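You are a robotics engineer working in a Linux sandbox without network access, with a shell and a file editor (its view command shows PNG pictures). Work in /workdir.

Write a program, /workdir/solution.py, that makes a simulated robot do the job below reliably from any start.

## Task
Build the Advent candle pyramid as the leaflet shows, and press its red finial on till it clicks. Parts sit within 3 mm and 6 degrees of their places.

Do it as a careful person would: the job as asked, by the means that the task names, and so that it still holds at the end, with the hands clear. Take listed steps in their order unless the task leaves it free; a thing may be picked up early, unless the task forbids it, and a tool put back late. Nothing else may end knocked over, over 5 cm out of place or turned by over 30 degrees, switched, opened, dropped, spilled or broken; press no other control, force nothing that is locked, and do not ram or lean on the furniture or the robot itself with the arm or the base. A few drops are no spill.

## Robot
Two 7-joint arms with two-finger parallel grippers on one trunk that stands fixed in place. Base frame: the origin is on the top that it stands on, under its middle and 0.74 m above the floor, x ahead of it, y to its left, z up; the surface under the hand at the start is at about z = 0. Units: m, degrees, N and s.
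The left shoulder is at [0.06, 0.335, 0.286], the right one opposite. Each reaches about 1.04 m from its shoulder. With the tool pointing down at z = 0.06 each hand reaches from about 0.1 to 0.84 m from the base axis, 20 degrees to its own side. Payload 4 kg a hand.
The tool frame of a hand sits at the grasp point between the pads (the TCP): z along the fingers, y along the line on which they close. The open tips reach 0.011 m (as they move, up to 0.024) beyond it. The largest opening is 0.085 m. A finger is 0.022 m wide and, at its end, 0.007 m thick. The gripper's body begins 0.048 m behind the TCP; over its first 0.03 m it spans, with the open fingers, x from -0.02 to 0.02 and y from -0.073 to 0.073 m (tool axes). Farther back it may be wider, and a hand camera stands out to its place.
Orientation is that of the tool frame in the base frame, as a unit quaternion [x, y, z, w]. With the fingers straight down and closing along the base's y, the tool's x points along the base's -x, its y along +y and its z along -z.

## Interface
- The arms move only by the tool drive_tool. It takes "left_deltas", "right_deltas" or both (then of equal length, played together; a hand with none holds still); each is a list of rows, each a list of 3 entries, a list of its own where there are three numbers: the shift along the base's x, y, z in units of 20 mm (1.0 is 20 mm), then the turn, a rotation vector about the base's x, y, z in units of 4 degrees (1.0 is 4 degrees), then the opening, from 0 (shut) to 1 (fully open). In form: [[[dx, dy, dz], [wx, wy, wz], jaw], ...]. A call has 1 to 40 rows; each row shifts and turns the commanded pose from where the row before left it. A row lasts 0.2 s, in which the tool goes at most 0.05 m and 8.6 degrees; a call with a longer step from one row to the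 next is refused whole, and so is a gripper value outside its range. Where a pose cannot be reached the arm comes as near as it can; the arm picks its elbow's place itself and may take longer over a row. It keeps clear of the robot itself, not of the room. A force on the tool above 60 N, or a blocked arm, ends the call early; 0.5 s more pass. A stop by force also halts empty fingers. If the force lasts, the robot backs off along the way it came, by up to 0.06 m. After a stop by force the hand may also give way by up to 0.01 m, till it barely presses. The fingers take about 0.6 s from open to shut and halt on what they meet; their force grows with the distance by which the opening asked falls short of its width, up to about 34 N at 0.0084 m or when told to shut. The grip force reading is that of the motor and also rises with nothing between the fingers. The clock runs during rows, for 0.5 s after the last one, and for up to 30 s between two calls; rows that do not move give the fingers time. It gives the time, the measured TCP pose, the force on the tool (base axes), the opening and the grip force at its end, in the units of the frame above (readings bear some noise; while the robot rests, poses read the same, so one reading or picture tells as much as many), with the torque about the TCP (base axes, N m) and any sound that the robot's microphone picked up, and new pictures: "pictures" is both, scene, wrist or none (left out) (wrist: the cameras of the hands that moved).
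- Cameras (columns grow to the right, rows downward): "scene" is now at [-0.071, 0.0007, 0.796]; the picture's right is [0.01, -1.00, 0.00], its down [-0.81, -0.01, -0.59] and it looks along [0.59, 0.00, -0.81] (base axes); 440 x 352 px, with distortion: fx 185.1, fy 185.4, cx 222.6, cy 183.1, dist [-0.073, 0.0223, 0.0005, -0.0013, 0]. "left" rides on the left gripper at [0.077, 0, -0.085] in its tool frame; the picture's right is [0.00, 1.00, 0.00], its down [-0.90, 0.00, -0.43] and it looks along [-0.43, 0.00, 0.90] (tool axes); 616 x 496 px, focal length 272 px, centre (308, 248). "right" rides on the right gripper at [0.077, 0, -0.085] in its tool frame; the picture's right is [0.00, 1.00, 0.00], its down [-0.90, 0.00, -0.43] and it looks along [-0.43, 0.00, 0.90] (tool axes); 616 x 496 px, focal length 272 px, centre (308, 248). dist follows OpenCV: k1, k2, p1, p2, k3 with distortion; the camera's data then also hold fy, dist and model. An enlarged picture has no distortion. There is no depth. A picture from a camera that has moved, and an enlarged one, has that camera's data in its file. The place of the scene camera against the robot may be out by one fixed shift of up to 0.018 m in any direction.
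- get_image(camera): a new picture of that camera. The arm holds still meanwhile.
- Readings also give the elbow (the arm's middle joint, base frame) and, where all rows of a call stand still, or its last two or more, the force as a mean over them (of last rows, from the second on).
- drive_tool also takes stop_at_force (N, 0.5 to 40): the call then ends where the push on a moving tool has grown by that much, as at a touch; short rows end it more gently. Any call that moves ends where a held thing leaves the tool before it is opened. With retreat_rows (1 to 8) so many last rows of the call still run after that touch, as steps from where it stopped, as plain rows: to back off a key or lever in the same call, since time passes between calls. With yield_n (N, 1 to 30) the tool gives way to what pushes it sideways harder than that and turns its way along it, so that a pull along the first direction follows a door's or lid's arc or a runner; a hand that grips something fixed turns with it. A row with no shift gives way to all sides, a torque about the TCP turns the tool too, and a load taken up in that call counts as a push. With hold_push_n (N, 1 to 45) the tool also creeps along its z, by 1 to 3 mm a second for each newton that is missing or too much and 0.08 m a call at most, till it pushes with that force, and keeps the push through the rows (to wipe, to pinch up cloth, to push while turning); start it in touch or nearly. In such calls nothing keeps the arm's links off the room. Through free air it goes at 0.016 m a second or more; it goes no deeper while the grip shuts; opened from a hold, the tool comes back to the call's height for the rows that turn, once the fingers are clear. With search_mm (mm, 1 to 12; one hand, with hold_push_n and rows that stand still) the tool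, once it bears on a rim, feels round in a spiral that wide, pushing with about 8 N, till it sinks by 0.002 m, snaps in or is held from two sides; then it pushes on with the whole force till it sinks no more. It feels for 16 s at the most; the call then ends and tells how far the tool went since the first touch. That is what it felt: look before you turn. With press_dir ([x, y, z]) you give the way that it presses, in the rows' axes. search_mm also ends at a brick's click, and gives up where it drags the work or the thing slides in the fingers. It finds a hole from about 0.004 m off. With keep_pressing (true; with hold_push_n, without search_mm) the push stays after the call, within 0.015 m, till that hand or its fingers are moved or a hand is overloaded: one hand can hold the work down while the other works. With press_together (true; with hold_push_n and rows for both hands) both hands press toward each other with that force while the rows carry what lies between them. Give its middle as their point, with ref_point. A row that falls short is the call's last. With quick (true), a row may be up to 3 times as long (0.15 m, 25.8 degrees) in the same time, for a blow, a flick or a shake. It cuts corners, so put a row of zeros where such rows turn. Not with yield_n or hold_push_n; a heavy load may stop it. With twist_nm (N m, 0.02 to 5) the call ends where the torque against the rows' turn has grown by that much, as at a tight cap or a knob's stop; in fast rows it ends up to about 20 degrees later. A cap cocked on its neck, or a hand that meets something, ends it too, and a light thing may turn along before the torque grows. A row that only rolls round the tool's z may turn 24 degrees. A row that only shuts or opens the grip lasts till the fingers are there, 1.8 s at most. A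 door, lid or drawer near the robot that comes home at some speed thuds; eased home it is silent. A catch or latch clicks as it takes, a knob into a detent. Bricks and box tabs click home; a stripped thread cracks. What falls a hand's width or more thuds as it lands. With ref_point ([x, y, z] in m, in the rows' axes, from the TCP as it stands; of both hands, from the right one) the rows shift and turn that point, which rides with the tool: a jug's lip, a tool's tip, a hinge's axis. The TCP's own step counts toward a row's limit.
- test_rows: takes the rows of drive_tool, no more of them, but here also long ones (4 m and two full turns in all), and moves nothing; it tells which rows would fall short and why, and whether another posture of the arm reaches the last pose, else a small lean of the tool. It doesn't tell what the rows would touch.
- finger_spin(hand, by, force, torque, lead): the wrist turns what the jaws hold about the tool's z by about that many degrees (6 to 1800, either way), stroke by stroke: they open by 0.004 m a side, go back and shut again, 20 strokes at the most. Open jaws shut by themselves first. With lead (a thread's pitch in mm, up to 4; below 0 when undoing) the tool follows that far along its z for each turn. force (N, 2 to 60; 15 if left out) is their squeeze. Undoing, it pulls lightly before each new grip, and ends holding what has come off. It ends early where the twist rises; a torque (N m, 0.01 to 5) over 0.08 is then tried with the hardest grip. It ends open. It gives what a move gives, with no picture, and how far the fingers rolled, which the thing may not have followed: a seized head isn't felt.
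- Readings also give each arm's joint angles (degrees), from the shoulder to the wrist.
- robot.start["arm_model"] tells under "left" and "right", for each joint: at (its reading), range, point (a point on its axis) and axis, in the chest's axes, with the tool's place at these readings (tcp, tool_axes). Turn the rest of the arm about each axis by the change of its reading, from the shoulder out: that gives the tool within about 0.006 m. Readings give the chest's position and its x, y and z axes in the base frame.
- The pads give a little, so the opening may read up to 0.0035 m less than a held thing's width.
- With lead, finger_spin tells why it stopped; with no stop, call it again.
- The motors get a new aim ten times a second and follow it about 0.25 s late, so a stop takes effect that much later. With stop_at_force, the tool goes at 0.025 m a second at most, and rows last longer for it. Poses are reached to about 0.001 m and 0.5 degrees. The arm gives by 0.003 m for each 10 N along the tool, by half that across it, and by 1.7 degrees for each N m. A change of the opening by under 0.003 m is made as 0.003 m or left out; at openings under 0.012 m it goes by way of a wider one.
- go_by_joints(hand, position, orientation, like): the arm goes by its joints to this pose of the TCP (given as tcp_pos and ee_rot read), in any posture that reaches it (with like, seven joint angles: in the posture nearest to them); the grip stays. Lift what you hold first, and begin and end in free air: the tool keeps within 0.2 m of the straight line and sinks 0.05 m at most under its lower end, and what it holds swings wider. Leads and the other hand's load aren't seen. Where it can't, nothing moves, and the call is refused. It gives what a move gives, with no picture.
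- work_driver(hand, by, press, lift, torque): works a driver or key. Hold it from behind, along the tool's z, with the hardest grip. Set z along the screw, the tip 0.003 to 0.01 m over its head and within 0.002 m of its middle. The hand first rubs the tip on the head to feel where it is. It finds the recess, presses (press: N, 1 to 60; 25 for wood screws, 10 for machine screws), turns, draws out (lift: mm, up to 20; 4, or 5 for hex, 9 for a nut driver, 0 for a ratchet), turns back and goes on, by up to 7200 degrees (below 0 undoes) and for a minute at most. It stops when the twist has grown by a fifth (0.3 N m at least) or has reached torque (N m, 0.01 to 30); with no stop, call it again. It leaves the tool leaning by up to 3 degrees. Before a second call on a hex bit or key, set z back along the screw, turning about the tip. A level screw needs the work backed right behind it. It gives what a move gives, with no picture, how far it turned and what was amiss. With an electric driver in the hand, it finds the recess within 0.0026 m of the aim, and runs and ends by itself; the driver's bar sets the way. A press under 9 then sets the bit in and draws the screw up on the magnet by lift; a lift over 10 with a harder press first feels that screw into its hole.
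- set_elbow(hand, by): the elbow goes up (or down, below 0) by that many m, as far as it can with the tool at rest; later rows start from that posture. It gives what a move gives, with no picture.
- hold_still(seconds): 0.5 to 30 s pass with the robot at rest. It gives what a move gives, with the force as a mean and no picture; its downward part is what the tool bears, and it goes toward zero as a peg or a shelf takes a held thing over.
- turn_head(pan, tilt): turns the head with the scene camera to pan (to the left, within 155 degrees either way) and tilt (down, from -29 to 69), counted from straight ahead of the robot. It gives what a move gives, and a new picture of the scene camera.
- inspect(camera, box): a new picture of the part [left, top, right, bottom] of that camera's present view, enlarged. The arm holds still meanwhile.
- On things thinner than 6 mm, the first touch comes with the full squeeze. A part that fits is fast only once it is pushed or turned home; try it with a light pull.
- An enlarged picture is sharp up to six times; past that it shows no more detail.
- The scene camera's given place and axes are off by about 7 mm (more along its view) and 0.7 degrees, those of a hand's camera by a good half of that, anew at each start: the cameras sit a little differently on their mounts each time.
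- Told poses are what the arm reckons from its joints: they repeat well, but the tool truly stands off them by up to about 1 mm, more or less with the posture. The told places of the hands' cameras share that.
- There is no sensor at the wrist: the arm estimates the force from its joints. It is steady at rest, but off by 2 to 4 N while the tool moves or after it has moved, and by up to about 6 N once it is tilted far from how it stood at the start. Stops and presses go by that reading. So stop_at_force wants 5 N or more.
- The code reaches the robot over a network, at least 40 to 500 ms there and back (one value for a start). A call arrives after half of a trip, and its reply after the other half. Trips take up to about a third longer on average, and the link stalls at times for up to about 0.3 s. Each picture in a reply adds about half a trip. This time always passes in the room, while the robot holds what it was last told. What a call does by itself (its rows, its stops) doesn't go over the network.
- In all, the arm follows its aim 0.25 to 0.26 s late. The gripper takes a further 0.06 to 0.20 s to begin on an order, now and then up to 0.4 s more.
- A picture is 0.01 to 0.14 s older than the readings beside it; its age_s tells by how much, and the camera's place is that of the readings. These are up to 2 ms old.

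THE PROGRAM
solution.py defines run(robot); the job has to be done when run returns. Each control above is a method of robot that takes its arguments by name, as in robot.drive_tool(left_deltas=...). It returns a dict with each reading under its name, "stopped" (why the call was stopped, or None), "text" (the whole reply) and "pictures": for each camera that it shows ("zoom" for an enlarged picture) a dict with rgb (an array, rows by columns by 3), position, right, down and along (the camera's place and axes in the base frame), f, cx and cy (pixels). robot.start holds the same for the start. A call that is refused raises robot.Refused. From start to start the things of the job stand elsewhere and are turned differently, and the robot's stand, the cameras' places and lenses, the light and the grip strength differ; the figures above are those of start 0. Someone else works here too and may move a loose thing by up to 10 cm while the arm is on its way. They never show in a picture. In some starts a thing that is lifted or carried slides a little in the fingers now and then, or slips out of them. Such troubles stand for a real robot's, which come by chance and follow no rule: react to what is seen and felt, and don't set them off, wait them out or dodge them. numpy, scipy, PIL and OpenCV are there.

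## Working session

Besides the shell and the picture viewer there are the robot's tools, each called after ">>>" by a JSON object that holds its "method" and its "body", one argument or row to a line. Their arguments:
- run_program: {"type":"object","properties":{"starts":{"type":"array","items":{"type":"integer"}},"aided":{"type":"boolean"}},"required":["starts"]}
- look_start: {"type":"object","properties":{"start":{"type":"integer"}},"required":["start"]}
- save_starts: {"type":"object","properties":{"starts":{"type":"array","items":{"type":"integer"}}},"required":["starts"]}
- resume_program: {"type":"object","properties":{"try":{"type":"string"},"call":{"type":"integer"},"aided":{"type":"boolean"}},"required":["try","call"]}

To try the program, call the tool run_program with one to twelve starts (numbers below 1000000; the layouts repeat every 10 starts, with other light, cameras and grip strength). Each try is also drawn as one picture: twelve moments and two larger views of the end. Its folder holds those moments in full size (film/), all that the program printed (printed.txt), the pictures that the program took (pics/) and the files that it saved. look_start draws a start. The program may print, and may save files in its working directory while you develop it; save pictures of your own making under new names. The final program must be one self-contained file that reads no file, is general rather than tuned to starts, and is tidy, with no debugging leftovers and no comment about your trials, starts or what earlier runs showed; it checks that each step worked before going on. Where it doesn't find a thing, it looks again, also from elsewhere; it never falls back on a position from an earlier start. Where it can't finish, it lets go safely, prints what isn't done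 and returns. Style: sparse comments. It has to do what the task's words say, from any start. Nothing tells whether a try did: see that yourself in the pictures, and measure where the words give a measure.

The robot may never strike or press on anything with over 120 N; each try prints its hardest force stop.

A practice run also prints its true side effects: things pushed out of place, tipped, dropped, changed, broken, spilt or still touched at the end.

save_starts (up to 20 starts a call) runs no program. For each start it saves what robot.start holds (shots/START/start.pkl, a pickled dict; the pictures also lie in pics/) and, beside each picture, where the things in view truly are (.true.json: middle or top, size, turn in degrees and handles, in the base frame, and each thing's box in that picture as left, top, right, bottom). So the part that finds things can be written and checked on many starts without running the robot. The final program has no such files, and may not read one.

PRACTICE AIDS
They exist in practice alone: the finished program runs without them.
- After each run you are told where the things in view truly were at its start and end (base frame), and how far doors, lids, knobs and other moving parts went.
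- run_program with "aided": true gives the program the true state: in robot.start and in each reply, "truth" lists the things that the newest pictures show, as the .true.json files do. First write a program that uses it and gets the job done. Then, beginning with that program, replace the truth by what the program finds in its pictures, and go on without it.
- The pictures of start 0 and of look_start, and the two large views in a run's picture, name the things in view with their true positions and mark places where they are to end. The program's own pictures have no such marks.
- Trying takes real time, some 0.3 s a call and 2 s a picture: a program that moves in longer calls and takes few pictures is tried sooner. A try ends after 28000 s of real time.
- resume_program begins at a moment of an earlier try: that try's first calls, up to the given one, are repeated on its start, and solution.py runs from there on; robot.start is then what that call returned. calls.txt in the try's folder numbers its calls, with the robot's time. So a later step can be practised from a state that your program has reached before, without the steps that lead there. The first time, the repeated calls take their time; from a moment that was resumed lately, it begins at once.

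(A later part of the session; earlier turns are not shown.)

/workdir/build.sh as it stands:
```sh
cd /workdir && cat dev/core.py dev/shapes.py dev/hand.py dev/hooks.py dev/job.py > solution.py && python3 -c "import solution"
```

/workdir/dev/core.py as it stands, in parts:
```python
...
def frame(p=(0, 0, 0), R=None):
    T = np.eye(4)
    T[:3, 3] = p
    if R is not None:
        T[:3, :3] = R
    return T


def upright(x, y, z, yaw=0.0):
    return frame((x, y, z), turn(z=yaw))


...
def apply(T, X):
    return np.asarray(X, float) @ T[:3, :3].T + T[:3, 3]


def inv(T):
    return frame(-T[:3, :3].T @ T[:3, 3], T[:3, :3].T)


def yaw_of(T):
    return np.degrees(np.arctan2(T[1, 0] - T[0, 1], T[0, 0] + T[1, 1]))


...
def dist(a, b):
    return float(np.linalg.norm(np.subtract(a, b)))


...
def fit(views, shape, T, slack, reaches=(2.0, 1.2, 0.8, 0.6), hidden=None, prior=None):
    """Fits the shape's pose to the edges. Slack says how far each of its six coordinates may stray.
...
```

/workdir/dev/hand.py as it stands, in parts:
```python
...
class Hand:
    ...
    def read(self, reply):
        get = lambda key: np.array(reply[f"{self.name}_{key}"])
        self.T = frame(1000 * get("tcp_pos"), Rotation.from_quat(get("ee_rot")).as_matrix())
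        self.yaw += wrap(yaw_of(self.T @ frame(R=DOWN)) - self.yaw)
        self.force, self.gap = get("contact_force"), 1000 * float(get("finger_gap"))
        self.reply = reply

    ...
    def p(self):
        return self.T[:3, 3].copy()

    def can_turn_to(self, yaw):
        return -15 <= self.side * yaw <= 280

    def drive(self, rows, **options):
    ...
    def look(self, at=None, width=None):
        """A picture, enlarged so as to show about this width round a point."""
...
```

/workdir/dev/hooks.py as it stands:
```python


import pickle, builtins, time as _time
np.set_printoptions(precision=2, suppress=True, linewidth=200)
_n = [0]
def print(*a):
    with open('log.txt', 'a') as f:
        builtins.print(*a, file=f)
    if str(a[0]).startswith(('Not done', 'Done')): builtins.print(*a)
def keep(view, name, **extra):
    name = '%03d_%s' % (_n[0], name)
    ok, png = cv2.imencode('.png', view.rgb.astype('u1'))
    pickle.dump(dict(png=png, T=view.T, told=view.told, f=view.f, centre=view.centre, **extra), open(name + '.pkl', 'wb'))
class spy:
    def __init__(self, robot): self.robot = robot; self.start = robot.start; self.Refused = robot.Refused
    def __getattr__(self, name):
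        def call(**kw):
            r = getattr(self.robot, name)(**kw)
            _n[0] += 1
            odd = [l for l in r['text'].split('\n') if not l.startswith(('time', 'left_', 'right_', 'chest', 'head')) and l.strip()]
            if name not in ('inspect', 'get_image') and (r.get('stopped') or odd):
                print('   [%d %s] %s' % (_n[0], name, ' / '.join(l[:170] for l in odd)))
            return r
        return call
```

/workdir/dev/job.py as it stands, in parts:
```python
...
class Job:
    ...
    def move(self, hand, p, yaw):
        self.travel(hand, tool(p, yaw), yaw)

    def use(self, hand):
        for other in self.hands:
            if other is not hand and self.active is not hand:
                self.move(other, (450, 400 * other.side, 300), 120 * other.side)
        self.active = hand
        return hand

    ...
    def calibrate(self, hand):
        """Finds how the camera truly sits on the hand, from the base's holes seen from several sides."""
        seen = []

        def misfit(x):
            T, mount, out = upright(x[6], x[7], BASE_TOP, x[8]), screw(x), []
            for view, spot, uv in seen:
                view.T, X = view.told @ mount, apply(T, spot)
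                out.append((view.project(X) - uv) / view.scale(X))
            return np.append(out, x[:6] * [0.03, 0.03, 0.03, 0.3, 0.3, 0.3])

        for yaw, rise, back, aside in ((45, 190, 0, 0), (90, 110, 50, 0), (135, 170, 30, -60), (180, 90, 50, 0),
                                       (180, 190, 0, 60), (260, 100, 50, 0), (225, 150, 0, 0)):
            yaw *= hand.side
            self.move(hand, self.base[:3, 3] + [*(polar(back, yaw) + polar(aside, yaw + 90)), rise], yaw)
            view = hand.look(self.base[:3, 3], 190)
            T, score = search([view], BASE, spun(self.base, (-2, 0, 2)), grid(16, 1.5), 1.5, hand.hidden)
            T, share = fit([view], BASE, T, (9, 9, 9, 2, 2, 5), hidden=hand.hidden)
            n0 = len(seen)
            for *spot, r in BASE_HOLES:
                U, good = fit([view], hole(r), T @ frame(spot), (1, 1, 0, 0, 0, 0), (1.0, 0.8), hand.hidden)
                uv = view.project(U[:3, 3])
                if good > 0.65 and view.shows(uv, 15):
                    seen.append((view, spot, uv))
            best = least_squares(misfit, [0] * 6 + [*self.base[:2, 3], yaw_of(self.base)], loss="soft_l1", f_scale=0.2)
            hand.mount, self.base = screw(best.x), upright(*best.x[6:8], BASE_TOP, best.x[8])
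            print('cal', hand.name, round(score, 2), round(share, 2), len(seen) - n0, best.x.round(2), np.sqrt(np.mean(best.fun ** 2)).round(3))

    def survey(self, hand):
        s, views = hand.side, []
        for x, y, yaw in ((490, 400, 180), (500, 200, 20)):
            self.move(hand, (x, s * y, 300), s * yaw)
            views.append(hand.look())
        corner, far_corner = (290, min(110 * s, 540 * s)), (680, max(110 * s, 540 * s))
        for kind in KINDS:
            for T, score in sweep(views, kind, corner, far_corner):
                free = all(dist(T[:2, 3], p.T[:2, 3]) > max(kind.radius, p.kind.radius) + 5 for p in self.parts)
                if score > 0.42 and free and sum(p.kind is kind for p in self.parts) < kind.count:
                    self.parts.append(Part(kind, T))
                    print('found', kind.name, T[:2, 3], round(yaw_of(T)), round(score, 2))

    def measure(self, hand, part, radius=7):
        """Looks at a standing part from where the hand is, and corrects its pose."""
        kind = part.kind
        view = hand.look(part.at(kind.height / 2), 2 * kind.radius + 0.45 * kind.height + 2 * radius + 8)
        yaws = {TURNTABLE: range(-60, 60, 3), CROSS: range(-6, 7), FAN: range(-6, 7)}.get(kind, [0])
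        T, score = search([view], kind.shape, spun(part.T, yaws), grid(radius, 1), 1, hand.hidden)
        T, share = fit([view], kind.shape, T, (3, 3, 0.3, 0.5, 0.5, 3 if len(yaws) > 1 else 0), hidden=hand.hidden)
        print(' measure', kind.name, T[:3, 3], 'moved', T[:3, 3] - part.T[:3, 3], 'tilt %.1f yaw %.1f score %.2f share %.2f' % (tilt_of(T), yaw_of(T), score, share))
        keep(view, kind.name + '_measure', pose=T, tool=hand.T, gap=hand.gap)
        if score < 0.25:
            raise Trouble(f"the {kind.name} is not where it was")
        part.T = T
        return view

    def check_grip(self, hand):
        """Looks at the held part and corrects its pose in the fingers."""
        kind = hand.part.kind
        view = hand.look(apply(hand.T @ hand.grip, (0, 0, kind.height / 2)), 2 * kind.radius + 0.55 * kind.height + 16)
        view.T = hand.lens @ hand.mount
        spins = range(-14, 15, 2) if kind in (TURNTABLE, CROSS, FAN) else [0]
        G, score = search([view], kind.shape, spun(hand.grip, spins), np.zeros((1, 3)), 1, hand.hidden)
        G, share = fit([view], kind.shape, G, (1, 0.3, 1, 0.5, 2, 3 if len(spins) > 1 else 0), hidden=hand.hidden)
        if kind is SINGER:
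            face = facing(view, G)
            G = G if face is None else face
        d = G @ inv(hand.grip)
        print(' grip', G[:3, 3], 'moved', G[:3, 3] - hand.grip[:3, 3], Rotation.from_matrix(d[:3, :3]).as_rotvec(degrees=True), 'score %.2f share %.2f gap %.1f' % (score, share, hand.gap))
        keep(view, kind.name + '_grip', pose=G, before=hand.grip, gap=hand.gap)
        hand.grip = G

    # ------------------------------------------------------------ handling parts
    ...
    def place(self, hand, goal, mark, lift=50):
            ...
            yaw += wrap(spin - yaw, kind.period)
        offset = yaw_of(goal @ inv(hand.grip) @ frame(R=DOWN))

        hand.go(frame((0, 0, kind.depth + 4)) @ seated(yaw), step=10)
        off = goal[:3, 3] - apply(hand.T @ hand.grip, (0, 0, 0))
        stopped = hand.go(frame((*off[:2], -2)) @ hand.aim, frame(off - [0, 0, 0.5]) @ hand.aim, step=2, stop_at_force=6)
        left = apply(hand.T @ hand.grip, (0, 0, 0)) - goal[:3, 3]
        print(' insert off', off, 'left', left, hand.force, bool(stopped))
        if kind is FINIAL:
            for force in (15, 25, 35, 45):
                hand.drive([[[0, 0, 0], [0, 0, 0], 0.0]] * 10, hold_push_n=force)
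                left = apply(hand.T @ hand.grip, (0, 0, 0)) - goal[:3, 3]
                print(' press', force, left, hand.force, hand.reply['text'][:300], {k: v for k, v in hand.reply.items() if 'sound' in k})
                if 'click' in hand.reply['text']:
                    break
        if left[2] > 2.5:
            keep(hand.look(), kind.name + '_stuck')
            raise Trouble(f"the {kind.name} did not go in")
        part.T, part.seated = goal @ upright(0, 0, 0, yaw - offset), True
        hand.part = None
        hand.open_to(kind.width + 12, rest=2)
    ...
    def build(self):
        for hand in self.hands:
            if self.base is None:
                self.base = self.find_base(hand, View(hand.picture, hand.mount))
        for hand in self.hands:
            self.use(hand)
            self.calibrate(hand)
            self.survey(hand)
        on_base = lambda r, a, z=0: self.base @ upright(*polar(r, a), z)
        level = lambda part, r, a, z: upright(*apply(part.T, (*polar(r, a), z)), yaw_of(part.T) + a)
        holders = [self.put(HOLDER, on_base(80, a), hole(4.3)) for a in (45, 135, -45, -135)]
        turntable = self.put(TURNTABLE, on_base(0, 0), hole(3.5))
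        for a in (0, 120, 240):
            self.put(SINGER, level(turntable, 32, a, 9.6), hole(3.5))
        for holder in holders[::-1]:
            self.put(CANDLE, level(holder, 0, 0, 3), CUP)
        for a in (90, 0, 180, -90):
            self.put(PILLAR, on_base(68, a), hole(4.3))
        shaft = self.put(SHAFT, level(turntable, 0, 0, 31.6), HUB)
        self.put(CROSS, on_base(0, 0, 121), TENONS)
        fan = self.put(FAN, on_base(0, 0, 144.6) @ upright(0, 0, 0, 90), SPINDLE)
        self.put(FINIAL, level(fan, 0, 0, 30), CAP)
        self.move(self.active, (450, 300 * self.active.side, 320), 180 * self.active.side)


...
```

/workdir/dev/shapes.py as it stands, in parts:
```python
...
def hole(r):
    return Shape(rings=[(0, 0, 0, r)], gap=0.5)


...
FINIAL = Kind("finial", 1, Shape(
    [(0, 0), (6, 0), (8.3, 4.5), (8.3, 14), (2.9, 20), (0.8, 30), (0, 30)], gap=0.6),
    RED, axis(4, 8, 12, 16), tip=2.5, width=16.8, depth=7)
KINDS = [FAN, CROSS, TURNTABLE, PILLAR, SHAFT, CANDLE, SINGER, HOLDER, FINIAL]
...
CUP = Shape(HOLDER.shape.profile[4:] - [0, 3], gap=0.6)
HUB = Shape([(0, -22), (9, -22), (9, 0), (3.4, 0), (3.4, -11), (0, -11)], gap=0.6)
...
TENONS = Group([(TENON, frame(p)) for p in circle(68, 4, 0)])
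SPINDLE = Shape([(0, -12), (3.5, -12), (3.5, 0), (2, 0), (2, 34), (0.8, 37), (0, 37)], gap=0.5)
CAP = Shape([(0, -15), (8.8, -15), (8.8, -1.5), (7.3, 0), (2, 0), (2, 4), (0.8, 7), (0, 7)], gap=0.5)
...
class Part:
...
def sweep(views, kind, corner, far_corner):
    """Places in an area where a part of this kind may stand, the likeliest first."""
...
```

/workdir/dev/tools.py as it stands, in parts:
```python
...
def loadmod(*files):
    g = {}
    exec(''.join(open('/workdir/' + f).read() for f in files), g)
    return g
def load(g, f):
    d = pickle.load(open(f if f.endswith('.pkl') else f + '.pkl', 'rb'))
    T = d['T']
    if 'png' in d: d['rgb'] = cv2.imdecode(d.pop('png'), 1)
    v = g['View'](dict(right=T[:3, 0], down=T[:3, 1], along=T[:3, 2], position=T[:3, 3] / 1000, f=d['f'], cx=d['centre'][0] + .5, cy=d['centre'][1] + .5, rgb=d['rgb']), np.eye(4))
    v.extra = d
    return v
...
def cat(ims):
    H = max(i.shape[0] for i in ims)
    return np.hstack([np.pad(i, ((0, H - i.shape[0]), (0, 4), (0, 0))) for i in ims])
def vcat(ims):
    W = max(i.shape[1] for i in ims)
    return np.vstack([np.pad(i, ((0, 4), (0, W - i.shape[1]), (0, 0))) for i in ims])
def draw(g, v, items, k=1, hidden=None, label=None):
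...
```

```bash
cd /workdir && cat runs/014_start1/log.txt && cat > dev/show.py <<'E'
import sys, glob, os; sys.path.insert(0,'/workdir/dev')
from tools import *
g=loadmod('dev/core.py','dev/shapes.py','dev/hand.py')
globals().update(g)
K={k.name:k for k in KINDS}
MARK=dict(holder=hole(4.3),turntable=hole(3.5),singer=hole(3.5),candle=CUP,pillar=hole(4.3),shaft=HUB,cross=TENONS,fan=SPINDLE,finial=CAP)
def picture(f,k=1):
    v=load(g,f); n=os.path.basename(f)[:-4].split('_')
    items=[]
    if 'pose' in v.extra and n[1] in K: items=[(MARK[n[1]] if n[2]=='seat' else K[n[1]].shape,v.extra['pose'])]
    v.rgb=255*(v.rgb/255)**.8
    return draw(g,v,items,k=k,label='_'.join(n))
if __name__=='__main__':
    run=glob.glob('/workdir/runs/%03d_*'%int(sys.argv[1].split(':')[0])+(sys.argv[1].split(':')[1] if ':' in sys.argv[1] else ''))[0]
    fs=[f for p in sys.argv[2:] for f in sorted(glob.glob(f'{run}/*{p}*.pkl'))]
    cols=2 if len(fs)<=4 else 3 if len(fs)<=9 else 4
    k=min(1,1300/cols/616)
    ims=[picture(f,k) for f in fs]
    cv2.imwrite('/workdir/v/sv.png',vcat([cat(ims[i:i+cols]) for i in range(0,len(ims),cols)]))
E
python3 dev/show.py 14 holder
```

```text
   [1 drive_tool] right joints allow a turn about the tool's z of: [240.0, -170.0]
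   [2 drive_tool] left joints allow a turn about the tool's z of: [90.0, -290.0]
cal left 0.81 0.5 4 [  0.01   1.49  -3.44   0.03   0.1    0.05 560.77 -51.65   6.14] 0.053
   [4 drive_tool] left joints allow a turn about the tool's z of: [140.0, -260.0]
cal left 0.84 0.57 6 [  1.81  -0.01  -4.39   0.19   0.25   0.07 557.17 -51.66   6.21] 0.061
   [6 drive_tool] left joints allow a turn about the tool's z of: [180.0, -210.0]
cal left 0.8 0.55 2 [  1.79   0.43  -4.2    0.24   0.35  -0.23 557.17 -51.35   6.52] 0.067
   [8 drive_tool] left joints allow a turn about the tool's z of: [250.0, -170.0]
cal left 0.85 0.59 4 [  2.08   0.51  -4.1    0.4    0.2    0.55 556.53 -51.74   5.74] 0.1
   [10 drive_tool] left joints allow a turn about the tool's z of: [220.0, -150.0]
cal left 0.85 0.55 3 [  2.11  -0.24  -4.35   0.17   0.28   0.12 556.7  -51.59   6.17] 0.146
   [12 drive_tool] left joints allow a turn about the tool's z of: [310.0, -70.0]
cal left 0.85 0.62 4 [  2.05  -0.48  -4.41   0.12   0.28   0.12 556.74 -51.61   6.18] 0.14
   [14 drive_tool] left joints allow a turn about the tool's z of: [270.0, -120.0]
cal left 0.85 0.58 4 [  2.1   -0.56  -4.48   0.1    0.26   0.16 556.78 -51.62   6.13] 0.149
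   [16 drive_tool] left joints allow a turn about the tool's z of: [170.0, -240.0]
   [18 drive_tool] left joints allow a turn about the tool's z of: [40.0, -360.0]
found fan [406. 342.] 20 0.77
found cross [538. 266.] 4 0.55
found candle [582. 418.] 0 0.76
found candle [528. 416.] 0 0.72
found candle [408. 204.] 0 0.7
found candle [352. 200.] 0 0.69
found holder [592. 344.] 0 0.51
   [20 drive_tool] left joints allow a turn about the tool's z of: [110.0, -310.0]
   [21 drive_tool] right joints allow a turn about the tool's z of: [310.0, -110.0]
cal right 0.6 0.26 4 [  0.01  -2.47   7.19  -0.12  -0.14  -0.07 555.98 -54.41   6.04] 0.092
   [23 drive_tool] right joints allow a turn about the tool's z of: [280.0, -150.0]
cal right 0.86 0.79 9 [  0.67  -1.95   7.01  -0.04   0.06   0.02 557.2  -53.27   6.02] 0.07
   [25 drive_tool] right joints allow a turn about the tool's z of: [230.0, -210.0]
cal right 0.78 0.81 7 [  0.47  -1.57   7.11   0.1    0.11  -0.32 556.81 -53.18   6.36] 0.074
   [27 drive_tool] right joints allow a turn about the tool's z of: [190.0, -250.0]
cal right 0.85 0.79 8 [  0.13  -1.84   7.22   0.07   0.13  -0.19 556.68 -53.12   6.23] 0.09
   [29 drive_tool] right joints allow a turn about the tool's z of: [190.0, -240.0]
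cal right 0.85 0.71 6 [ -0.21  -1.7    7.34   0.14   0.18  -0.07 556.67 -53.03   6.14] 0.11
   [31 drive_tool] right joints allow a turn about the tool's z of: [90.0, -330.0]
cal right 0.86 0.82 6 [ -0.15  -1.69   7.4    0.14   0.17  -0.05 556.68 -53.08   6.11] 0.108
   [33 drive_tool] right joints allow a turn about the tool's z of: [130.0, -290.0]
cal right 0.86 0.75 6 [ -0.16  -1.73   7.37   0.12   0.17  -0.04 556.68 -53.1    6.1 ] 0.107
   [35 drive_tool] right joints allow a turn about the tool's z of: [190.0, -220.0]
   [37 drive_tool] right joints allow a turn about the tool's z of: [330.0, -80.0]
found turntable [ 446. -336.] 0 0.65
found pillar [ 354. -336.] 0 0.63
found pillar [ 354. -232.] 0 0.61
found pillar [ 356. -388.] 0 0.6
found pillar [ 354. -284.] 0 0.58
found shaft [ 444. -232.] 0 0.5
found singer [ 590. -388.] 0 0.61
found singer [ 590. -284.] 0 0.59
found singer [ 590. -336.] 0 0.59
found holder [ 534. -336.] 0 0.7
found holder [ 534. -388.] 0 0.67
found holder [ 534. -284.] 0 0.66
holder t 54.7 88.5
   [39 drive_tool] right joints allow a turn about the tool's z of: [180.0, -280.0]
 measure holder [ 534.97 -284.43   14.95] moved [ 0.97 -0.43 -0.05] tilt 0.2 yaw 0.0 score 0.67 share 0.70
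   [41 drive_tool] right joints allow a turn about the tool's z of: [180.0, -280.0]
   [42 drive_tool] right joints allow a turn about the tool's z of: [180.0, -280.0]
   [43 drive_tool] right joints allow a turn about the tool's z of: [180.0, -280.0]
 closed yaw -225 gap 20.0 [-0.1 -0.1  1.6] off [ 0.32 -0.59  0.66]
   [44 drive_tool] right joints allow a turn about the tool's z of: [180.0, -280.0]
 grip [-1.13 -0.6  30.54] moved [-0.56 -0.37  0.89] [-0.29  2.69 -0.  ] score 0.55 share 0.57 gap 20.0
   [46 drive_tool] right joints allow a turn about the tool's z of: [160.0, -220.0]
 seat yaw -174 [606.83   9.09  20.01] moved [-0.08 -0.06  0.01] score 0.96 share 0.99
 grip [-1.39 -0.61 31.44] moved [-0.26 -0.01  0.91] [ 0.02  1.   -0.  ] score 0.60 share 0.61 gap 20.0
   [49 drive_tool] right joints allow a turn about the tool's z of: [160.0, -220.0]
   [50 drive_tool] right joints allow a turn about the tool's z of: [160.0, -220.0]
 insert off [  0.52  -0.46 -14.3 ] left [-0.02  0.46 -0.2 ] [0.3 0.4 2.4] False
   [51 drive_tool] right joints allow a turn about the tool's z of: [160.0, -220.0]
   [52 drive_tool] right joints allow a turn about the tool's z of: [160.0, -220.0]
 measure holder [607.17   8.85  19.72] moved [ 0.33 -0.24 -0.29] tilt 0.3 yaw 51.1 score 0.67 share 0.75
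holder t 54.7 124.8
   [54 drive_tool] right joints allow a turn about the tool's z of: [180.0, -270.0]
 measure holder [ 534.8  -336.51   15.  ] moved [ 0.8  -0.51 -0.  ] tilt 0.2 yaw -0.0 score 0.67 share 0.69
   [56 drive_tool] right joints allow a turn about the tool's z of: [180.0, -270.0]
   [57 drive_tool] right joints allow a turn about the tool's z of: [180.0, -270.0]
   [58 drive_tool] right joints allow a turn about the tool's z of: [180.0, -270.0]
 closed yaw -225 gap 20.0 [1.  0.  1.6] off [-0.15 -0.34  0.71]
   [59 drive_tool] right joints allow a turn about the tool's z of: [180.0, -270.0]
 grip [-1.19 -0.6  30.76] moved [-0.98 -0.25  1.05] [-0.16 -1.31  0.  ] score 0.55 share 0.41 gap 20.0
   [61 drive_tool] right joints allow a turn about the tool's z of: [190.0, -250.0]
 seat yaw -174 [494.53  -2.96  20.  ] moved [ 0.12 -0.09  0.  ] score 0.95 share 0.99
 grip [-1.84 -0.61 31.26] moved [-0.65 -0.01  0.5 ] [ 0.04 -0.61 -0.  ] score 0.41 share 0.47 gap 20.0
   [64 drive_tool] right joints allow a turn about the tool's z of: [190.0, -250.0]
   [65 drive_tool] right joints allow a turn about the tool's z of: [190.0, -250.0] / stopped in row 8 (right hand): the force on the tool changed by as much as was asked; the commanded pose now lies on the row's line, as far along as the tool got
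 insert off [ -0.32   0.57 -14.39] left [0.62 0.53 8.09] [-0.5  0.2  2.2] True
Not done: the holder did not go in
```

View /workdir/v/sv.png

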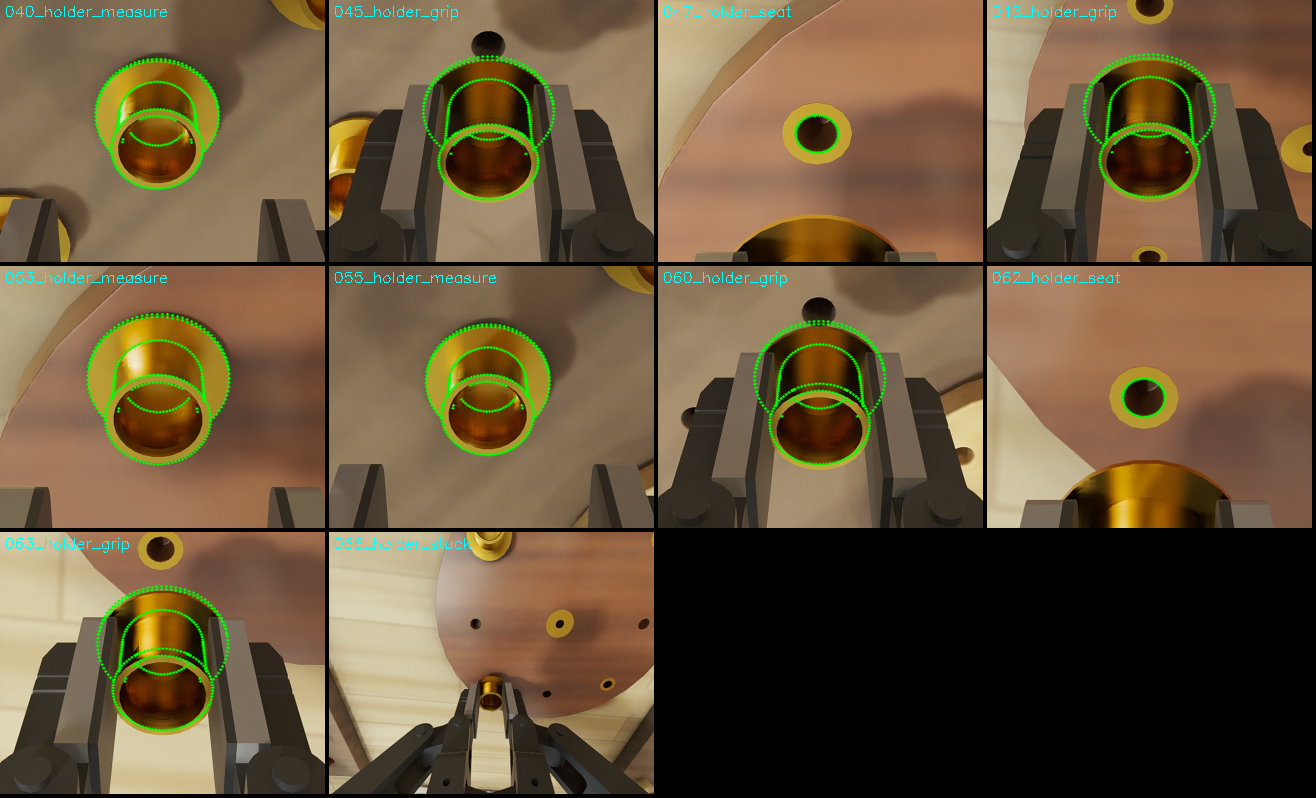

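```bash
cd /workdir && python3 - <<'E'
s=open('dev/job.py').read()
a=s.index('    def survey'); b=s.index('    def measure')
s=s[:a]+'''    def survey(self, hand):
        s, views = hand.side, []
        for x, y, yaw in ((490, 400, 180), (500, 200, 20)):
            self.move(hand, (x, s * y, 300), s * yaw)
            views.append(hand.look())
        corner, far_corner = (290, min(110 * s, 540 * s)), (680, max(110 * s, 540 * s))
        return [(score, Part(kind, T)) for kind in KINDS for T, score in sweep(views, kind, corner, far_corner)]

    def take_stock(self, sightings):
        for score, part in sorted(sightings, key=lambda s: -s[0]):
            kind = part.kind
            free = all(dist(part.T[:2, 3], p.T[:2, 3]) > max(kind.radius, p.kind.radius) + 5 for p in self.parts)
            if score > 0.4 and free and sum(p.kind is kind for p in self.parts) < kind.count:
                self.parts.append(part)
        print('found', len(self.parts), ' '.join('%s %.2f' % (p.kind.name[:3], s) for s, p in sorted(sightings, key=lambda s: -s[0]) if p in self.parts))

'''+s[b:]
s=s.replace('''        for hand in self.hands:
            self.use(hand)
            self.calibrate(hand)
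            self.survey(hand)
''','''        sightings = []
        for hand in self.hands:
            self.use(hand)
            self.calibrate(hand)
            sightings += self.survey(hand)
        self.take_stock(sightings)
''')
s=s.replace("G, share = fit([view], kind.shape, G, (1, 0.3, 1, 0.5, 2,","G, share = fit([view], kind.shape, G, (0.02, 1, 3, 0.1, 1,")
s=s.replace("        hand.grip = G\n","        hand.grip = frame((0, G[1, 3] - hand.grip[1, 3], 0)) @ hand.grip @ upright(0, 0, 0, yaw_of(inv(hand.grip) @ G))\n")
s=s.replace("            print('cal'","        print('cal'").replace("len(seen) - n0","len(seen)").replace("            n0 = len(seen)\n","")
s=s.replace('''        if kind is FINIAL:
            for force''','''        if left[2] > 2.5 and kind is not FINIAL:
            keep(hand.look(), kind.name + '_stuck')
            hand.drive([[[0, 0, 0], [0, 0, 0], 0.0]] * 3, hold_push_n=8, search_mm=4)
            left = apply(hand.T @ hand.grip, (0, 0, 0)) - goal[:3, 3]
            print(' searched', left, hand.force)
        if kind is FINIAL:
            for force''')
s=s.replace("hand.reply['text'][:300], ","")
open('dev/job.py','w').write(s)
s=open('dev/hooks.py').read()
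s=s.replace("'chest', 'head'))","'chest', 'head', 'left joints', 'right joints'))")
open('dev/hooks.py','w').write(s)
s=open('dev/hand.py').read()
s=s.replace("-15 <= self.side * yaw <= 280","-20 <= self.side * yaw <= 300")
open('dev/hand.py','w').write(s)
E
sh build.sh
```

```text
(no output)
```

>>> {"method": "run_program", "body": {
  "starts": [1],
  "aided": true
}}

```text
start 1: the program ran to its end; ended at 661 s after 355 calls; force stops 0; side effects: none; picture: runs/015_start1/film.png
truly, at the start (base frame, m): pyramid base middle [0.556, -0.053, 0.01], turned 96.0 degrees; pyramid turntable middle [0.445, -0.336, 0.026], turned 90.0 degrees; carol singer middle [0.59, -0.388, 0.037], turned 90.0 degrees; carol singer middle [0.59, -0.336, 0.037], turned 90.0 degrees; carol singer middle [0.59, -0.284, 0.037], turned 90.0 degrees; turned pillar middle [0.355, -0.388, 0.076], turned 90.0 degrees; brass candle holder middle [0.535, -0.388, 0.02], turned 90.0 degrees; turned pillar middle [0.355, -0.336, 0.076], turned 90.0 degrees; brass candle holder middle [0.535, -0.336, 0.02], turned 90.0 degrees; turned pillar middle [0.355, -0.284, 0.076], turned 90.0 degrees; brass candle holder middle [0.535, -0.284, 0.02], turned 90.0 degrees; turned pillar middle [0.355, -0.232, 0.076], turned 90.0 degrees; brass candle holder middle [0.535, -0.232, 0.02], turned 90.0 degrees; pyramid shaft middle [0.445, -0.232, 0.085], turned 90.0 degrees; red pyramid candle middle [0.353, 0.199, 0.038], turned 93.0 degrees; red pyramid candle middle [0.408, 0.202, 0.038], turned 93.0 degrees
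truly, at the end (base frame, m): pyramid base middle [0.556, -0.054, 0.01], turned 96.0 degrees; pyramid turntable middle [0.557, -0.054, 0.03], turned 92.0 degrees; carol singer middle [0.541, -0.082, 0.052], turned -26.0 degrees; carol singer middle [0.54, -0.027, 0.052], turned -139.0 degrees; carol singer middle [0.589, -0.053, 0.052], turned 94.0 degrees; turned pillar middle [0.564, -0.121, 0.08], turned 98.0 degrees; brass candle holder middle [0.506, -0.116, 0.024], turned 96.0 degrees; turned pillar middle [0.489, -0.061, 0.08], turned 142.0 degrees; brass candle holder middle [0.619, -0.104, 0.024], turned 141.0 degrees; turned pillar middle [0.624, -0.046, 0.08], turned 143.0 degrees; turned pillar middle [0.549, 0.014, 0.08], turned 143.0 degrees; brass candle holder middle [0.606, 0.009, 0.024], turned 157.0 degrees; pyramid shaft middle [0.557, -0.054, 0.12], turned 101.0 degrees; red pyramid candle middle [0.619, -0.104, 0.058], turned 99.0 degrees; red pyramid candle middle [0.506, -0.115, 0.058], turned 99.0 degrees; red pyramid candle middle [0.493, -0.004, 0.058], turned 99.0 degrees
```

```bash
cd /workdir && cat runs/015_start1/log.txt
```

```text
cal left 0.84 0.59 28 [  1.96  -0.81  -4.34   0.07   0.28   0.27 556.81 -51.62   6.04] 0.183
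cal right 0.85 0.74 46 [  0.09  -1.56   7.35   0.15   0.15  -0.13 556.7  -53.12   6.17] 0.11
found 20 fan 0.77 can 0.74 can 0.72 hol 0.69 can 0.69 can 0.67 sin 0.67 hol 0.65 tur 0.65 fin 0.64 pil 0.63 hol 0.61 pil 0.61 sin 0.61 hol 0.60 sin 0.60 pil 0.59 pil 0.59 cro 0.54 sha 0.49
holder t 54.0 87.7
 measure holder [ 534.56 -232.56   15.04] moved [-1.44 -0.56  0.04] tilt 0.2 yaw 0.0 score 0.69 share 0.64
 closed yaw -240 gap 20.8 [-0.8 -0.6  2.4] off [ 0.33 -0.86  0.07]
 grip [-0.88 -0.38 28.44] moved [-0.   -0.15 -0.63] [ 0.02  0.92 -0.  ] score 0.57 share 0.69 gap 20.8
 seat yaw -174 [606.71   8.89  20.  ] moved [-0.14 -0.31  0.  ] score 0.95 share 0.99
 grip [-0.89 -0.4  29.4 ] moved [-0.   -0.02  0.34] [ 0.01  0.95 -0.  ] score 0.58 share 0.65 gap 20.8
 insert off [  0.18   0.23 -15.03] left [-0.03  0.64  0.13] [-0.7 -0.4  2.9] False
 measure holder [606.51   8.32  19.76] moved [-0.2  -0.56 -0.24] tilt 0.3 yaw 66.2 score 0.64 share 0.75
holder t 54.0 125.1
 measure holder [ 534.6  -284.62   15.  ] moved [ 0.6  -0.62 -0.  ] tilt 0.1 yaw 0.0 score 0.67 share 0.69
 closed yaw -225 gap 20.0 [0.5 0.6 1.5] off [ 0.49 -0.04  0.21]
 grip [-0.43 -0.31 29.36] moved [-0.   -0.56  0.15] [-0.   -0.12 -0.  ] score 0.50 share 0.36 gap 20.0
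 seat yaw -174 [494.36  -2.91  20.  ] moved [-0.01  0.06  0.  ] score 0.95 share 0.99
 grip [-0.43 -0.32 29.38] moved [-0.   -0.01  0.18] [-0.   -0.05 -0.  ] score 0.42 share 0.38 gap 20.0
 insert off [  0.85  -0.53 -15.09] left [ 0.25  0.29 -0.61] [-0.6  1.3  1.1] False
 measure holder [494.36  -3.8   19.77] moved [-0.   -0.89 -0.23] tilt 0.3 yaw 51.2 score 0.65 share 0.75
holder t 54.0 147.4
 measure holder [ 534.36 -336.45   14.95] moved [ 0.36 -0.45 -0.05] tilt 0.2 yaw 0.0 score 0.69 share 0.71
 closed yaw -225 gap 20.0 [-0.1  0.1  0.5] off [ 0.11 -0.43  0.06]
 grip [-0.44 -0.25 29.15] moved [-0.   -0.07  0.09] [-0.  -0.1 -0. ] score 0.53 share 0.34 gap 20.0
 seat yaw -174 [ 618.74 -103.81   20.  ] moved [-0.28 -0.53  0.  ] score 0.95 share 0.99
 grip [-0.44 -0.27 29.17] moved [-0.   -0.02  0.11] [-0.   -0.03 -0.  ] score 0.47 share 0.36 gap 20.0
 insert off [ -0.11   0.22 -14.94] left [-0.29 -0.22 -0.86] [-0.1  2.2  0.2] False
 measure holder [ 618.33 -104.9    19.79] moved [-0.41 -1.09 -0.22] tilt 0.2 yaw 51.2 score 0.61 share 0.70
holder t 54.0 169.6
 measure holder [ 533.95 -388.97   14.92] moved [-0.05 -0.97 -0.08] tilt 0.2 yaw 0.0 score 0.68 share 0.70
 closed yaw -180 gap 20.8 [ 0.9 -0.1  1.3] off [-0.35  0.39 -0.12]
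 grip [ 0.37 -0.43 28.24] moved [-0.   -0.8  -0.64] [-0.01  0.75  0.  ] score 0.53 share 0.67 gap 20.8
 seat yaw -174 [ 505.96 -116.27   20.  ] moved [-0.58 -0.83  0.  ] score 0.95 share 0.99
 grip [ 0.37 -0.43 28.36] moved [-0.   -0.   -0.51] [-0.    0.97  0.  ] score 0.52 share 0.66 gap 20.8
 insert off [  0.12  -0.05 -14.52] left [ 0.08  0.15 -0.38] [-0.4  0.7  1. ] False
 measure holder [ 506.41 -117.31   19.75] moved [ 0.45 -1.04 -0.25] tilt 0.2 yaw 6.2 score 0.60 share 0.70
turntable t 54.0 191.6
 measure turntable [ 443.84 -337.07   15.35] moved [-2.16 -1.07  0.35] tilt 0.7 yaw 0.1 score 0.72 share 0.53
 closed yaw -180 gap 17.9 [0.3 0.9 0.9] off [ 0.24 -0.26 -0.31]
 grip [-0.51 -0.4  38.  ] moved [-0.   -0.29  0.14] [ 0.01  1.18 -0.99] score 0.64 share 0.41 gap 17.9
 seat yaw -175 [556.6  -54.32  20.  ] moved [-0.1  -1.19 -0.  ] score 0.94 share 0.99
 grip [-0.51 -0.32 38.11] moved [-0.    0.08  0.25] [0.01 1.37 0.34] score 0.61 share 0.39 gap 17.9
 insert off [ -0.45  -0.43 -15.15] left [-0.35  0.23 -0.35] [-0.4  0.6  1. ] False
 measure turntable [556.34 -54.83  20.1 ] moved [-0.26 -0.51  0.11] tilt 0.7 yaw 5.6 score 0.74 share 0.62
singer t 54.0 216.7
 measure singer [ 588.92 -284.93   15.02] moved [-1.08 -0.93  0.02] tilt 0.2 yaw 0.0 score 0.73 share 0.81
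 closed yaw -220 gap 17.9 [-0.7  0.5  1. ] off [-0.12 -0.72 -0.38]
 grip [-0.52 -0.6  45.68] moved [-0.    0.29 -2.6 ] [ 0.07 -1.06 -1.89] score 0.49 share 0.46 gap 17.9
 seat yaw -217 [588.17 -51.24  29.35] moved [-0.12  0.5  -0.  ] score 0.89 share 0.97
 grip [-0.52 -0.64 45.39] moved [-0.   -0.04 -2.89] [ 0.06 -1.38  0.35] score 0.51 share 0.48 gap 17.9
 insert off [ -0.03   0.03 -11.17] left [-0.07 -0.23  0.27] [ 0.3 -0.9  3. ] False
 measure singer [587.32 -51.79  29.4 ] moved [-0.86 -0.55  0.06] tilt 0.1 yaw 5.6 score 0.74 share 0.82
singer t 54.0 238.0
 measure singer [ 588.8  -336.91   14.96] moved [-1.2  -0.91 -0.04] tilt 0.2 yaw 0.0 score 0.74 share 0.80
 closed yaw -220 gap 17.9 [ 0.7 -0.5  2. ] off [-0.42  0.43 -0.22]
 grip [ 0.46 -0.4  45.81] moved [-0.   -0.54 -2.63] [ 0.03 -0.95 -1.  ] score 0.45 share 0.56 gap 17.9
 seat yaw -95 [537.88 -29.15  29.97] moved [ 0.05 -0.33 -0.  ] score 0.87 share 0.95
 grip [ 0.46 -0.44 45.73] moved [-0.   -0.04 -2.71] [ 0.01 -1.03  0.12] score 0.52 share 0.56 gap 17.9
   [141 drive_tool] stopped in row 8 (right hand): the force on the tool changed by as much as was asked; the commanded pose now lies on the row's line, as far along as the tool got
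 insert off [ 1.08  0.07 -9.99] left [-0.27  1.21  5.1 ] [0.5 0.8 0.3] True
   [143 drive_tool] the right tool went since the first touch: [0.0007, -0.0059, 0.0005]
 searched [ 1.27 -4.12  1.3 ] [2.2 1.9 9. ]
 measure singer [540.21 -26.95  29.85] moved [ 2.33  2.21 -0.12] tilt 0.2 yaw 125.6 score 0.78 share 0.80
singer t 54.0 278.1
 measure singer [ 588.9  -389.13   15.  ] moved [-1.1  -1.13 -0.  ] tilt 0.2 yaw -0.0 score 0.74 share 0.84
 closed yaw -170 gap 17.9 [ 0.4 -0.2  1.3] off [-0.21 -0.21 -0.76]
 grip [ 0.03  0.2  47.02] moved [ 0.    0.26 -0.88] [ 0.02 -0.24 -0.62] score 0.53 share 0.51 gap 17.9
 seat yaw -286 [540.32 -81.35  29.79] moved [-2.9   2.63 -0.  ] score 0.89 share 0.97
 grip [ 0.03  0.21 47.18] moved [ 0.    0.01 -0.72] [ 0.02 -0.1   0.15] score 0.53 share 0.49 gap 17.9
 insert off [ -0.3    0.44 -10.01] left [0.53 0.31 0.01] [ 0.  -0.2  0.4] False
 measure singer [541.66 -81.84  29.88] moved [ 1.34 -0.49  0.1 ] tilt 0.2 yaw -114.4 score 0.70 share 0.78
candle t 54.0 300.4
 measure candle [408.24 202.64   3.95] moved [ 0.24 -1.36 -0.05] tilt 0.0 yaw -0.0 score 0.81 share 0.86
 closed yaw 180 gap 14.1 [0.3 1.  3.1] off [-0.32 -0.33  0.75]
 grip [ 0.34  0.42 59.58] moved [-0.    0.76 -0.47] [0.03 0.36 0.  ] score 0.69 share 0.58 gap 14.1
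 seat yaw 186 [ 506.55 -115.49   22.74] moved [ 0.12  1.82 -0.01] score 0.63 share 0.71
 grip [ 0.34  0.47 59.37] moved [-0.    0.05 -0.68] [ 0.06  0.17 -0.  ] score 0.65 share 0.55 gap 14.1
 insert off [ -0.35  -0.   -20.01] left [0.05 0.1  1.11] [ 0.  -0.3  4.9] False
 measure candle [ 506.39 -114.56   22.84] moved [-0.15  0.94  0.09] tilt 0.4 yaw 6.2 score 0.74 share 0.85
candle t 330.6 308.6
 measure candle [353.34 199.85   3.9 ] moved [ 1.34 -0.15 -0.1 ] tilt 0.0 yaw 0.0 score 0.79 share 0.84
 closed yaw 180 gap 14.1 [0.2 1.5 2.3] off [-0.18  0.03 -0.4 ]
 grip [ 0.02  0.39 58.65] moved [ 0.    0.58 -0.25] [-0.03  0.57  0.  ] score 0.71 share 0.63 gap 14.1
 seat yaw 186 [ 618.76 -103.56   22.78] moved [ 0.43  1.35 -0.01] score 0.63 share 0.71
 grip [ 0.02  0.32 58.59] moved [ 0.   -0.07 -0.31] [ 0.    0.43 -0.  ] score 0.66 share 0.59 gap 14.1
 insert off [  0.68  -0.01 -19.33] left [ 0.84 -0.18  1.43] [-0.3 -0.6  4.4] False
 measure candle [ 619.38 -103.44   23.01] moved [0.62 0.12 0.23] tilt 0.3 yaw 6.2 score 0.71 share 0.83
candle t 355.1 308.6
 measure candle [527.64 413.71   3.91] moved [-0.36 -0.29 -0.09] tilt 0.0 yaw -0.0 score 0.79 share 0.84
 closed yaw 180 gap 14.1 [-0.4 -0.1  1. ] off [-0.16 -0.91 -0.41]
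 grip [ 0.02 -0.17 58.08] moved [ 0.    0.5  -0.82] [-0.09  0.13  0.  ] score 0.60 share 0.60 gap 14.1
 seat yaw 186 [494.22  -2.84  22.76] moved [-0.15  0.96 -0.01] score 0.63 share 0.76
 grip [ 0.02  0.   57.72] moved [ 0.    0.17 -1.17] [-0.02 -0.58 -0.  ] score 0.67 share 0.65 gap 14.1
 insert off [  0.07   0.24 -19.44] left [-0.16 -0.66  1.14] [0.3 0.3 3.5] False
 measure candle [492.52  -2.77  22.76] moved [-1.7   0.07 -0.01] tilt 0.0 yaw 6.2 score 0.75 share 0.87
candle t 381.6 308.6
 measure candle [582.7  416.54   3.9 ] moved [ 0.7  -1.46 -0.1 ] tilt 0.0 yaw 0.0 score 0.76 share 0.85
 closed yaw 180 gap 14.1 [1.4 1.1 4.9] off [-0.17 -0.32  0.7 ]
 grip [ 0.44  0.15 59.89] moved [-0.    0.49 -0.11] [-0.12 -0.04 -0.  ] score 0.70 share 0.69 gap 14.1
 seat yaw 186 [606.39   9.3   22.75] moved [-0.13  0.98 -0.02] score 0.64 share 0.75
 grip [ 0.44  0.17 59.47] moved [-0.    0.02 -0.53] [-0.1 -0.4 -0. ] score 0.67 share 0.58 gap 14.1
 insert off [  0.68  -0.3  -20.15] left [ 0.22 -0.3   0.85] [-0.7  0.4  5.8] False
 measure candle [605.95   9.76  22.82] moved [-0.44  0.46  0.07] tilt 0.2 yaw 6.2 score 0.71 share 0.86
pillar t 407.0 308.6
 measure pillar [ 353.72 -232.93   15.17] moved [-0.28 -0.93  0.17] tilt 0.3 yaw -0.0 score 0.61 share 0.57
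 closed yaw -225 gap 15.2 [ 0.8 -0.4  2. ] off [-1.23 -0.2  -0.37]
 grip [ -0.04  -0.78 116.48] moved [-0.    0.26 -2.45] [ 0.13 -0.4   0.  ] score 0.47 share 0.59 gap 15.2
 seat yaw -174 [549.05  13.39  20.  ] moved [-0.33 -1.09  0.  ] score 0.87 share 0.97
 grip [ -0.04  -0.64 116.37] moved [-0.    0.14 -2.55] [ 0.16 -0.44  0.  ] score 0.56 share 0.71 gap 15.2
 insert off [  0.04  -0.37 -14.98] left [-0.48  0.76 -0.13] [1.  0.1 2.1] False
 measure pillar [549.1   13.05  20.17] moved [ 0.05 -0.34  0.16] tilt 0.3 yaw 51.2 score 0.65 share 0.61
pillar t 412.8 436.2
 measure pillar [ 353.76 -284.87   15.19] moved [-2.24 -0.87  0.19] tilt 0.2 yaw 0.0 score 0.63 share 0.55
 closed yaw -225 gap 15.2 [0.4 0.6 2.5] off [ 0.01 -0.38  0.51]
 grip [ -0.63  -0.76 118.08] moved [ 0.   -0.03 -1.73] [-0.01 -0.25 -0.  ] score 0.55 share 0.64 gap 15.2
 seat yaw -174 [624.25 -47.14  20.  ] moved [-0.05 -1.33  0.  ] score 0.90 share 0.97
 grip [ -0.63  -0.6  118.08] moved [ 0.    0.16 -1.73] [-0.06 -0.24  0.  ] score 0.48 share 0.61 gap 15.2
 insert off [  0.95  -0.27 -14.68] left [ 0.17  0.44 -0.71] [-0.9  2.9 -0.4] False
 measure pillar [624.52 -47.18  20.17] moved [ 0.27 -0.04  0.17] tilt 0.3 yaw 51.2 score 0.52 share 0.61
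pillar t 412.8 460.9
 measure pillar [ 353.91 -337.08   15.16] moved [-2.09 -1.08  0.16] tilt 0.3 yaw 0.0 score 0.64 share 0.55
 closed yaw -225 gap 14.7 [0.9 0.4 1.1] off [0.9  0.23 0.14]
 grip [ -1.18  -0.41 117.62] moved [-0.   -0.65 -1.83] [-0.22 -0.31 -0.  ] score 0.44 share 0.68 gap 14.7
 seat yaw -174 [489.12 -61.58  20.  ] moved [ 0.03 -1.14  0.  ] score 0.84 share 0.96
 grip [ -1.18  -0.43 117.32] moved [-0.   -0.02 -2.13] [-0.16 -0.41 -0.  ] score 0.52 share 0.64 gap 14.7
   [265 drive_tool] stopped in row 7 (right hand): the force on the tool changed by as much as was asked; the commanded pose now lies on the row's line, as far along as the tool got
 insert off [  0.63  -0.42 -15.05] left [ 0.27 -0.88 10.25] [0.5 1.  1.2] True
   [267 drive_tool] the right tool went since the first touch: [-0.0011, 0.0052, -0.0115] / stopped in row 3 (right hand): it sank and bears again, or is held from two sides; the commanded pose is now the measured one
 searched [-0.46  1.32 -1.31] [0.1 0.9 1. ]
 measure pillar [489.22 -61.13  20.17] moved [0.11 0.45 0.17] tilt 0.3 yaw 51.2 score 0.61 share 0.64
pillar t 412.8 494.1
 measure pillar [ 353.89 -389.3    15.17] moved [-2.11 -1.3   0.17] tilt 0.2 yaw 0.0 score 0.65 share 0.54
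 closed yaw -180 gap 15.7 [0.4 0.3 2.1] off [-0.04 -0.04 -0.07]
 grip [ -0.41  -0.78 117.56] moved [ 0.   -0.34 -1.67] [ 0.02 -0.3   0.  ] score 0.58 share 0.68 gap 15.7
 seat yaw -174 [ 563.78 -121.8    20.  ] moved [-0.23 -1.07  0.  ] score 0.87 share 0.96
 grip [ -0.41  -0.65 117.39] moved [ 0.    0.13 -1.84] [-0.06 -0.38  0.  ] score 0.61 share 0.68 gap 15.7
 insert off [  0.44  -0.64 -14.47] left [-0.11  0.7  -0.03] [0.3 0.3 2.1] False
 measure pillar [ 563.79 -121.9    20.17] moved [ 0.02 -0.1   0.17] tilt 0.3 yaw 6.2 score 0.67 share 0.58
shaft t 412.8 518.4
 measure shaft [ 443.57 -233.08   15.12] moved [-0.43 -1.08  0.12] tilt 0.1 yaw 0.0 score 0.67 share 0.85
 closed yaw -180 gap 7.2 [0.5 0.5 1. ] off [ 0.02 -0.28  0.08]
 grip [  0.07  -0.39 109.87] moved [-0.   -0.19 -1.51] [ 0.03 -0.3  -0.  ] score 0.57 share 0.78 gap 7.2
 seat yaw -174 [556.82 -53.99  51.68] moved [ 0.12  0.91 -0.02] score 0.72 share 0.79
 grip [  0.07  -0.32 109.86] moved [-0.    0.07 -1.52] [ 0.   -0.33 -0.  ] score 0.49 share 0.62 gap 7.2
 insert off [  0.16  -0.19 -15.74] left [ 0.44 -0.21 -0.06] [0.1 1.  0.8] False
 measure shaft [557.34 -54.62  51.67] moved [ 0.52 -0.63 -0.01] tilt 0.2 yaw 5.6 score 0.51 share 0.77
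cross t 412.8 539.9
 measure cross [536.31 267.01  25.93] moved [-1.69  1.01 -0.37] tilt 0.5 yaw 2.9 score 0.80 share 0.88
 closed yaw 138 gap 44.8 [ 0.8 -0.6  1.2] off [-0.01  0.44  0.65]
 grip [ 0.33  0.11 22.11] moved [-0.   -0.39 -0.26] [-0.02  0.31 -0.25] score 0.63 share 0.62 gap 44.8
 seat yaw 141 [556.49 -52.6  141.03] moved [-0.2   0.53  0.03] score 0.44 share 0.30
 grip [ 0.33 -0.06 22.29] moved [-0.   -0.18 -0.08] [-0.    0.29 -0.05] score 0.68 share 0.64 gap 44.8
   [314 drive_tool] stopped in row 26 (left hand): the force on the tool changed by as much as was asked; the commanded pose now lies on the row's line, as far along as the tool got
 insert off [  0.25   0.12 -63.4 ] left [ 1.   -0.92 21.91] [0.3 1.3 1.8] True
   [316 drive_tool] the left tool went since the first touch: [0.0003, 0.0006, 0.0]
 searched [ 0.86  0.36 -1.2 ] [-0.6 -1.8  8.9]
 measure cross [556.99 -52.07 140.44] moved [ 0.49  0.53 -0.59] tilt 0.4 yaw 5.9 score 0.66 share 0.67
fan t 589.3 545.1
 measure fan [404.52 342.49  14.52] moved [-1.48  0.49 -0.48] tilt 0.2 yaw 20.6 score 0.84 share 0.62
 closed yaw 180 gap 17.9 [0.8 1.4 2.5] off [-0.31 -0.15  0.11]
 grip [ 0.42  0.18 41.94] moved [-0.    0.28  0.66] [-0.11  0.01 -0.01] score 0.81 share 0.61 gap 17.9
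 seat yaw 184 [557.03 -53.33 164.6 ] moved [ 0.34 -0.21  0.  ] score 0.63 share 0.84
 grip [ 0.42  0.1  41.8 ] moved [-0.   -0.08  0.51] [ 0.   -0.18  0.01] score 0.68 share 0.48 gap 17.9
 insert off [  0.23  -0.73 -40.62] left [ 0.07 -0.09 -0.98] [0.6 0.2 1.6] False
 measure fan [558.92 -53.14 164.47] moved [ 1.89  0.19 -0.13] tilt 0.3 yaw 24.2 score 0.67 share 0.44
finial t 619.9 545.1
 measure finial [591.61 342.08  15.05] moved [-0.39  0.08  0.05] tilt 0.5 yaw 0.0 score 0.68 share 0.91
 closed yaw 180 gap 16.8 [0.9 0.5 2.1] off [-0.24  0.05 -0.29]
 grip [ 0.01  0.01 25.83] moved [-0.    0.04 -0.62] [-0.01 -1.   -0.  ] score 0.64 share 0.76 gap 16.8
 seat yaw 174 [558.67 -53.16 194.46] moved [-0.09  0.   -0.01] score 0.38 share 0.58
 grip [ 0.01  0.01 25.77] moved [-0.    0.   -0.68] [-0.01 -1.13 -0.  ] score 0.61 share 0.79 gap 16.8
 insert off [  0.21  -0.99 -11.09] left [-0.21 -0.11 -0.31] [-0.1  0.2  3.3] False
 press 15 [ 1.95 -0.94 -3.61] [-0.4  0.5 15.7] {}
   [349 drive_tool] heard: snap
 press 25 [ 4.06 -2.46 -6.8 ] [-0.4  1.2 24.9] {}
 press 35 [ 6.77 -3.94 -7.78] [ 0.5  1.4 36. ] {}
 press 45 [  4.76  -2.25 -21.8 ] [-2.4  2.9 45.3] {}
 measure finial [560.2  -54.17 194.38] moved [ 1.53 -1.01 -0.08] tilt 0.5 yaw -5.8 score 0.65 share 0.54
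```

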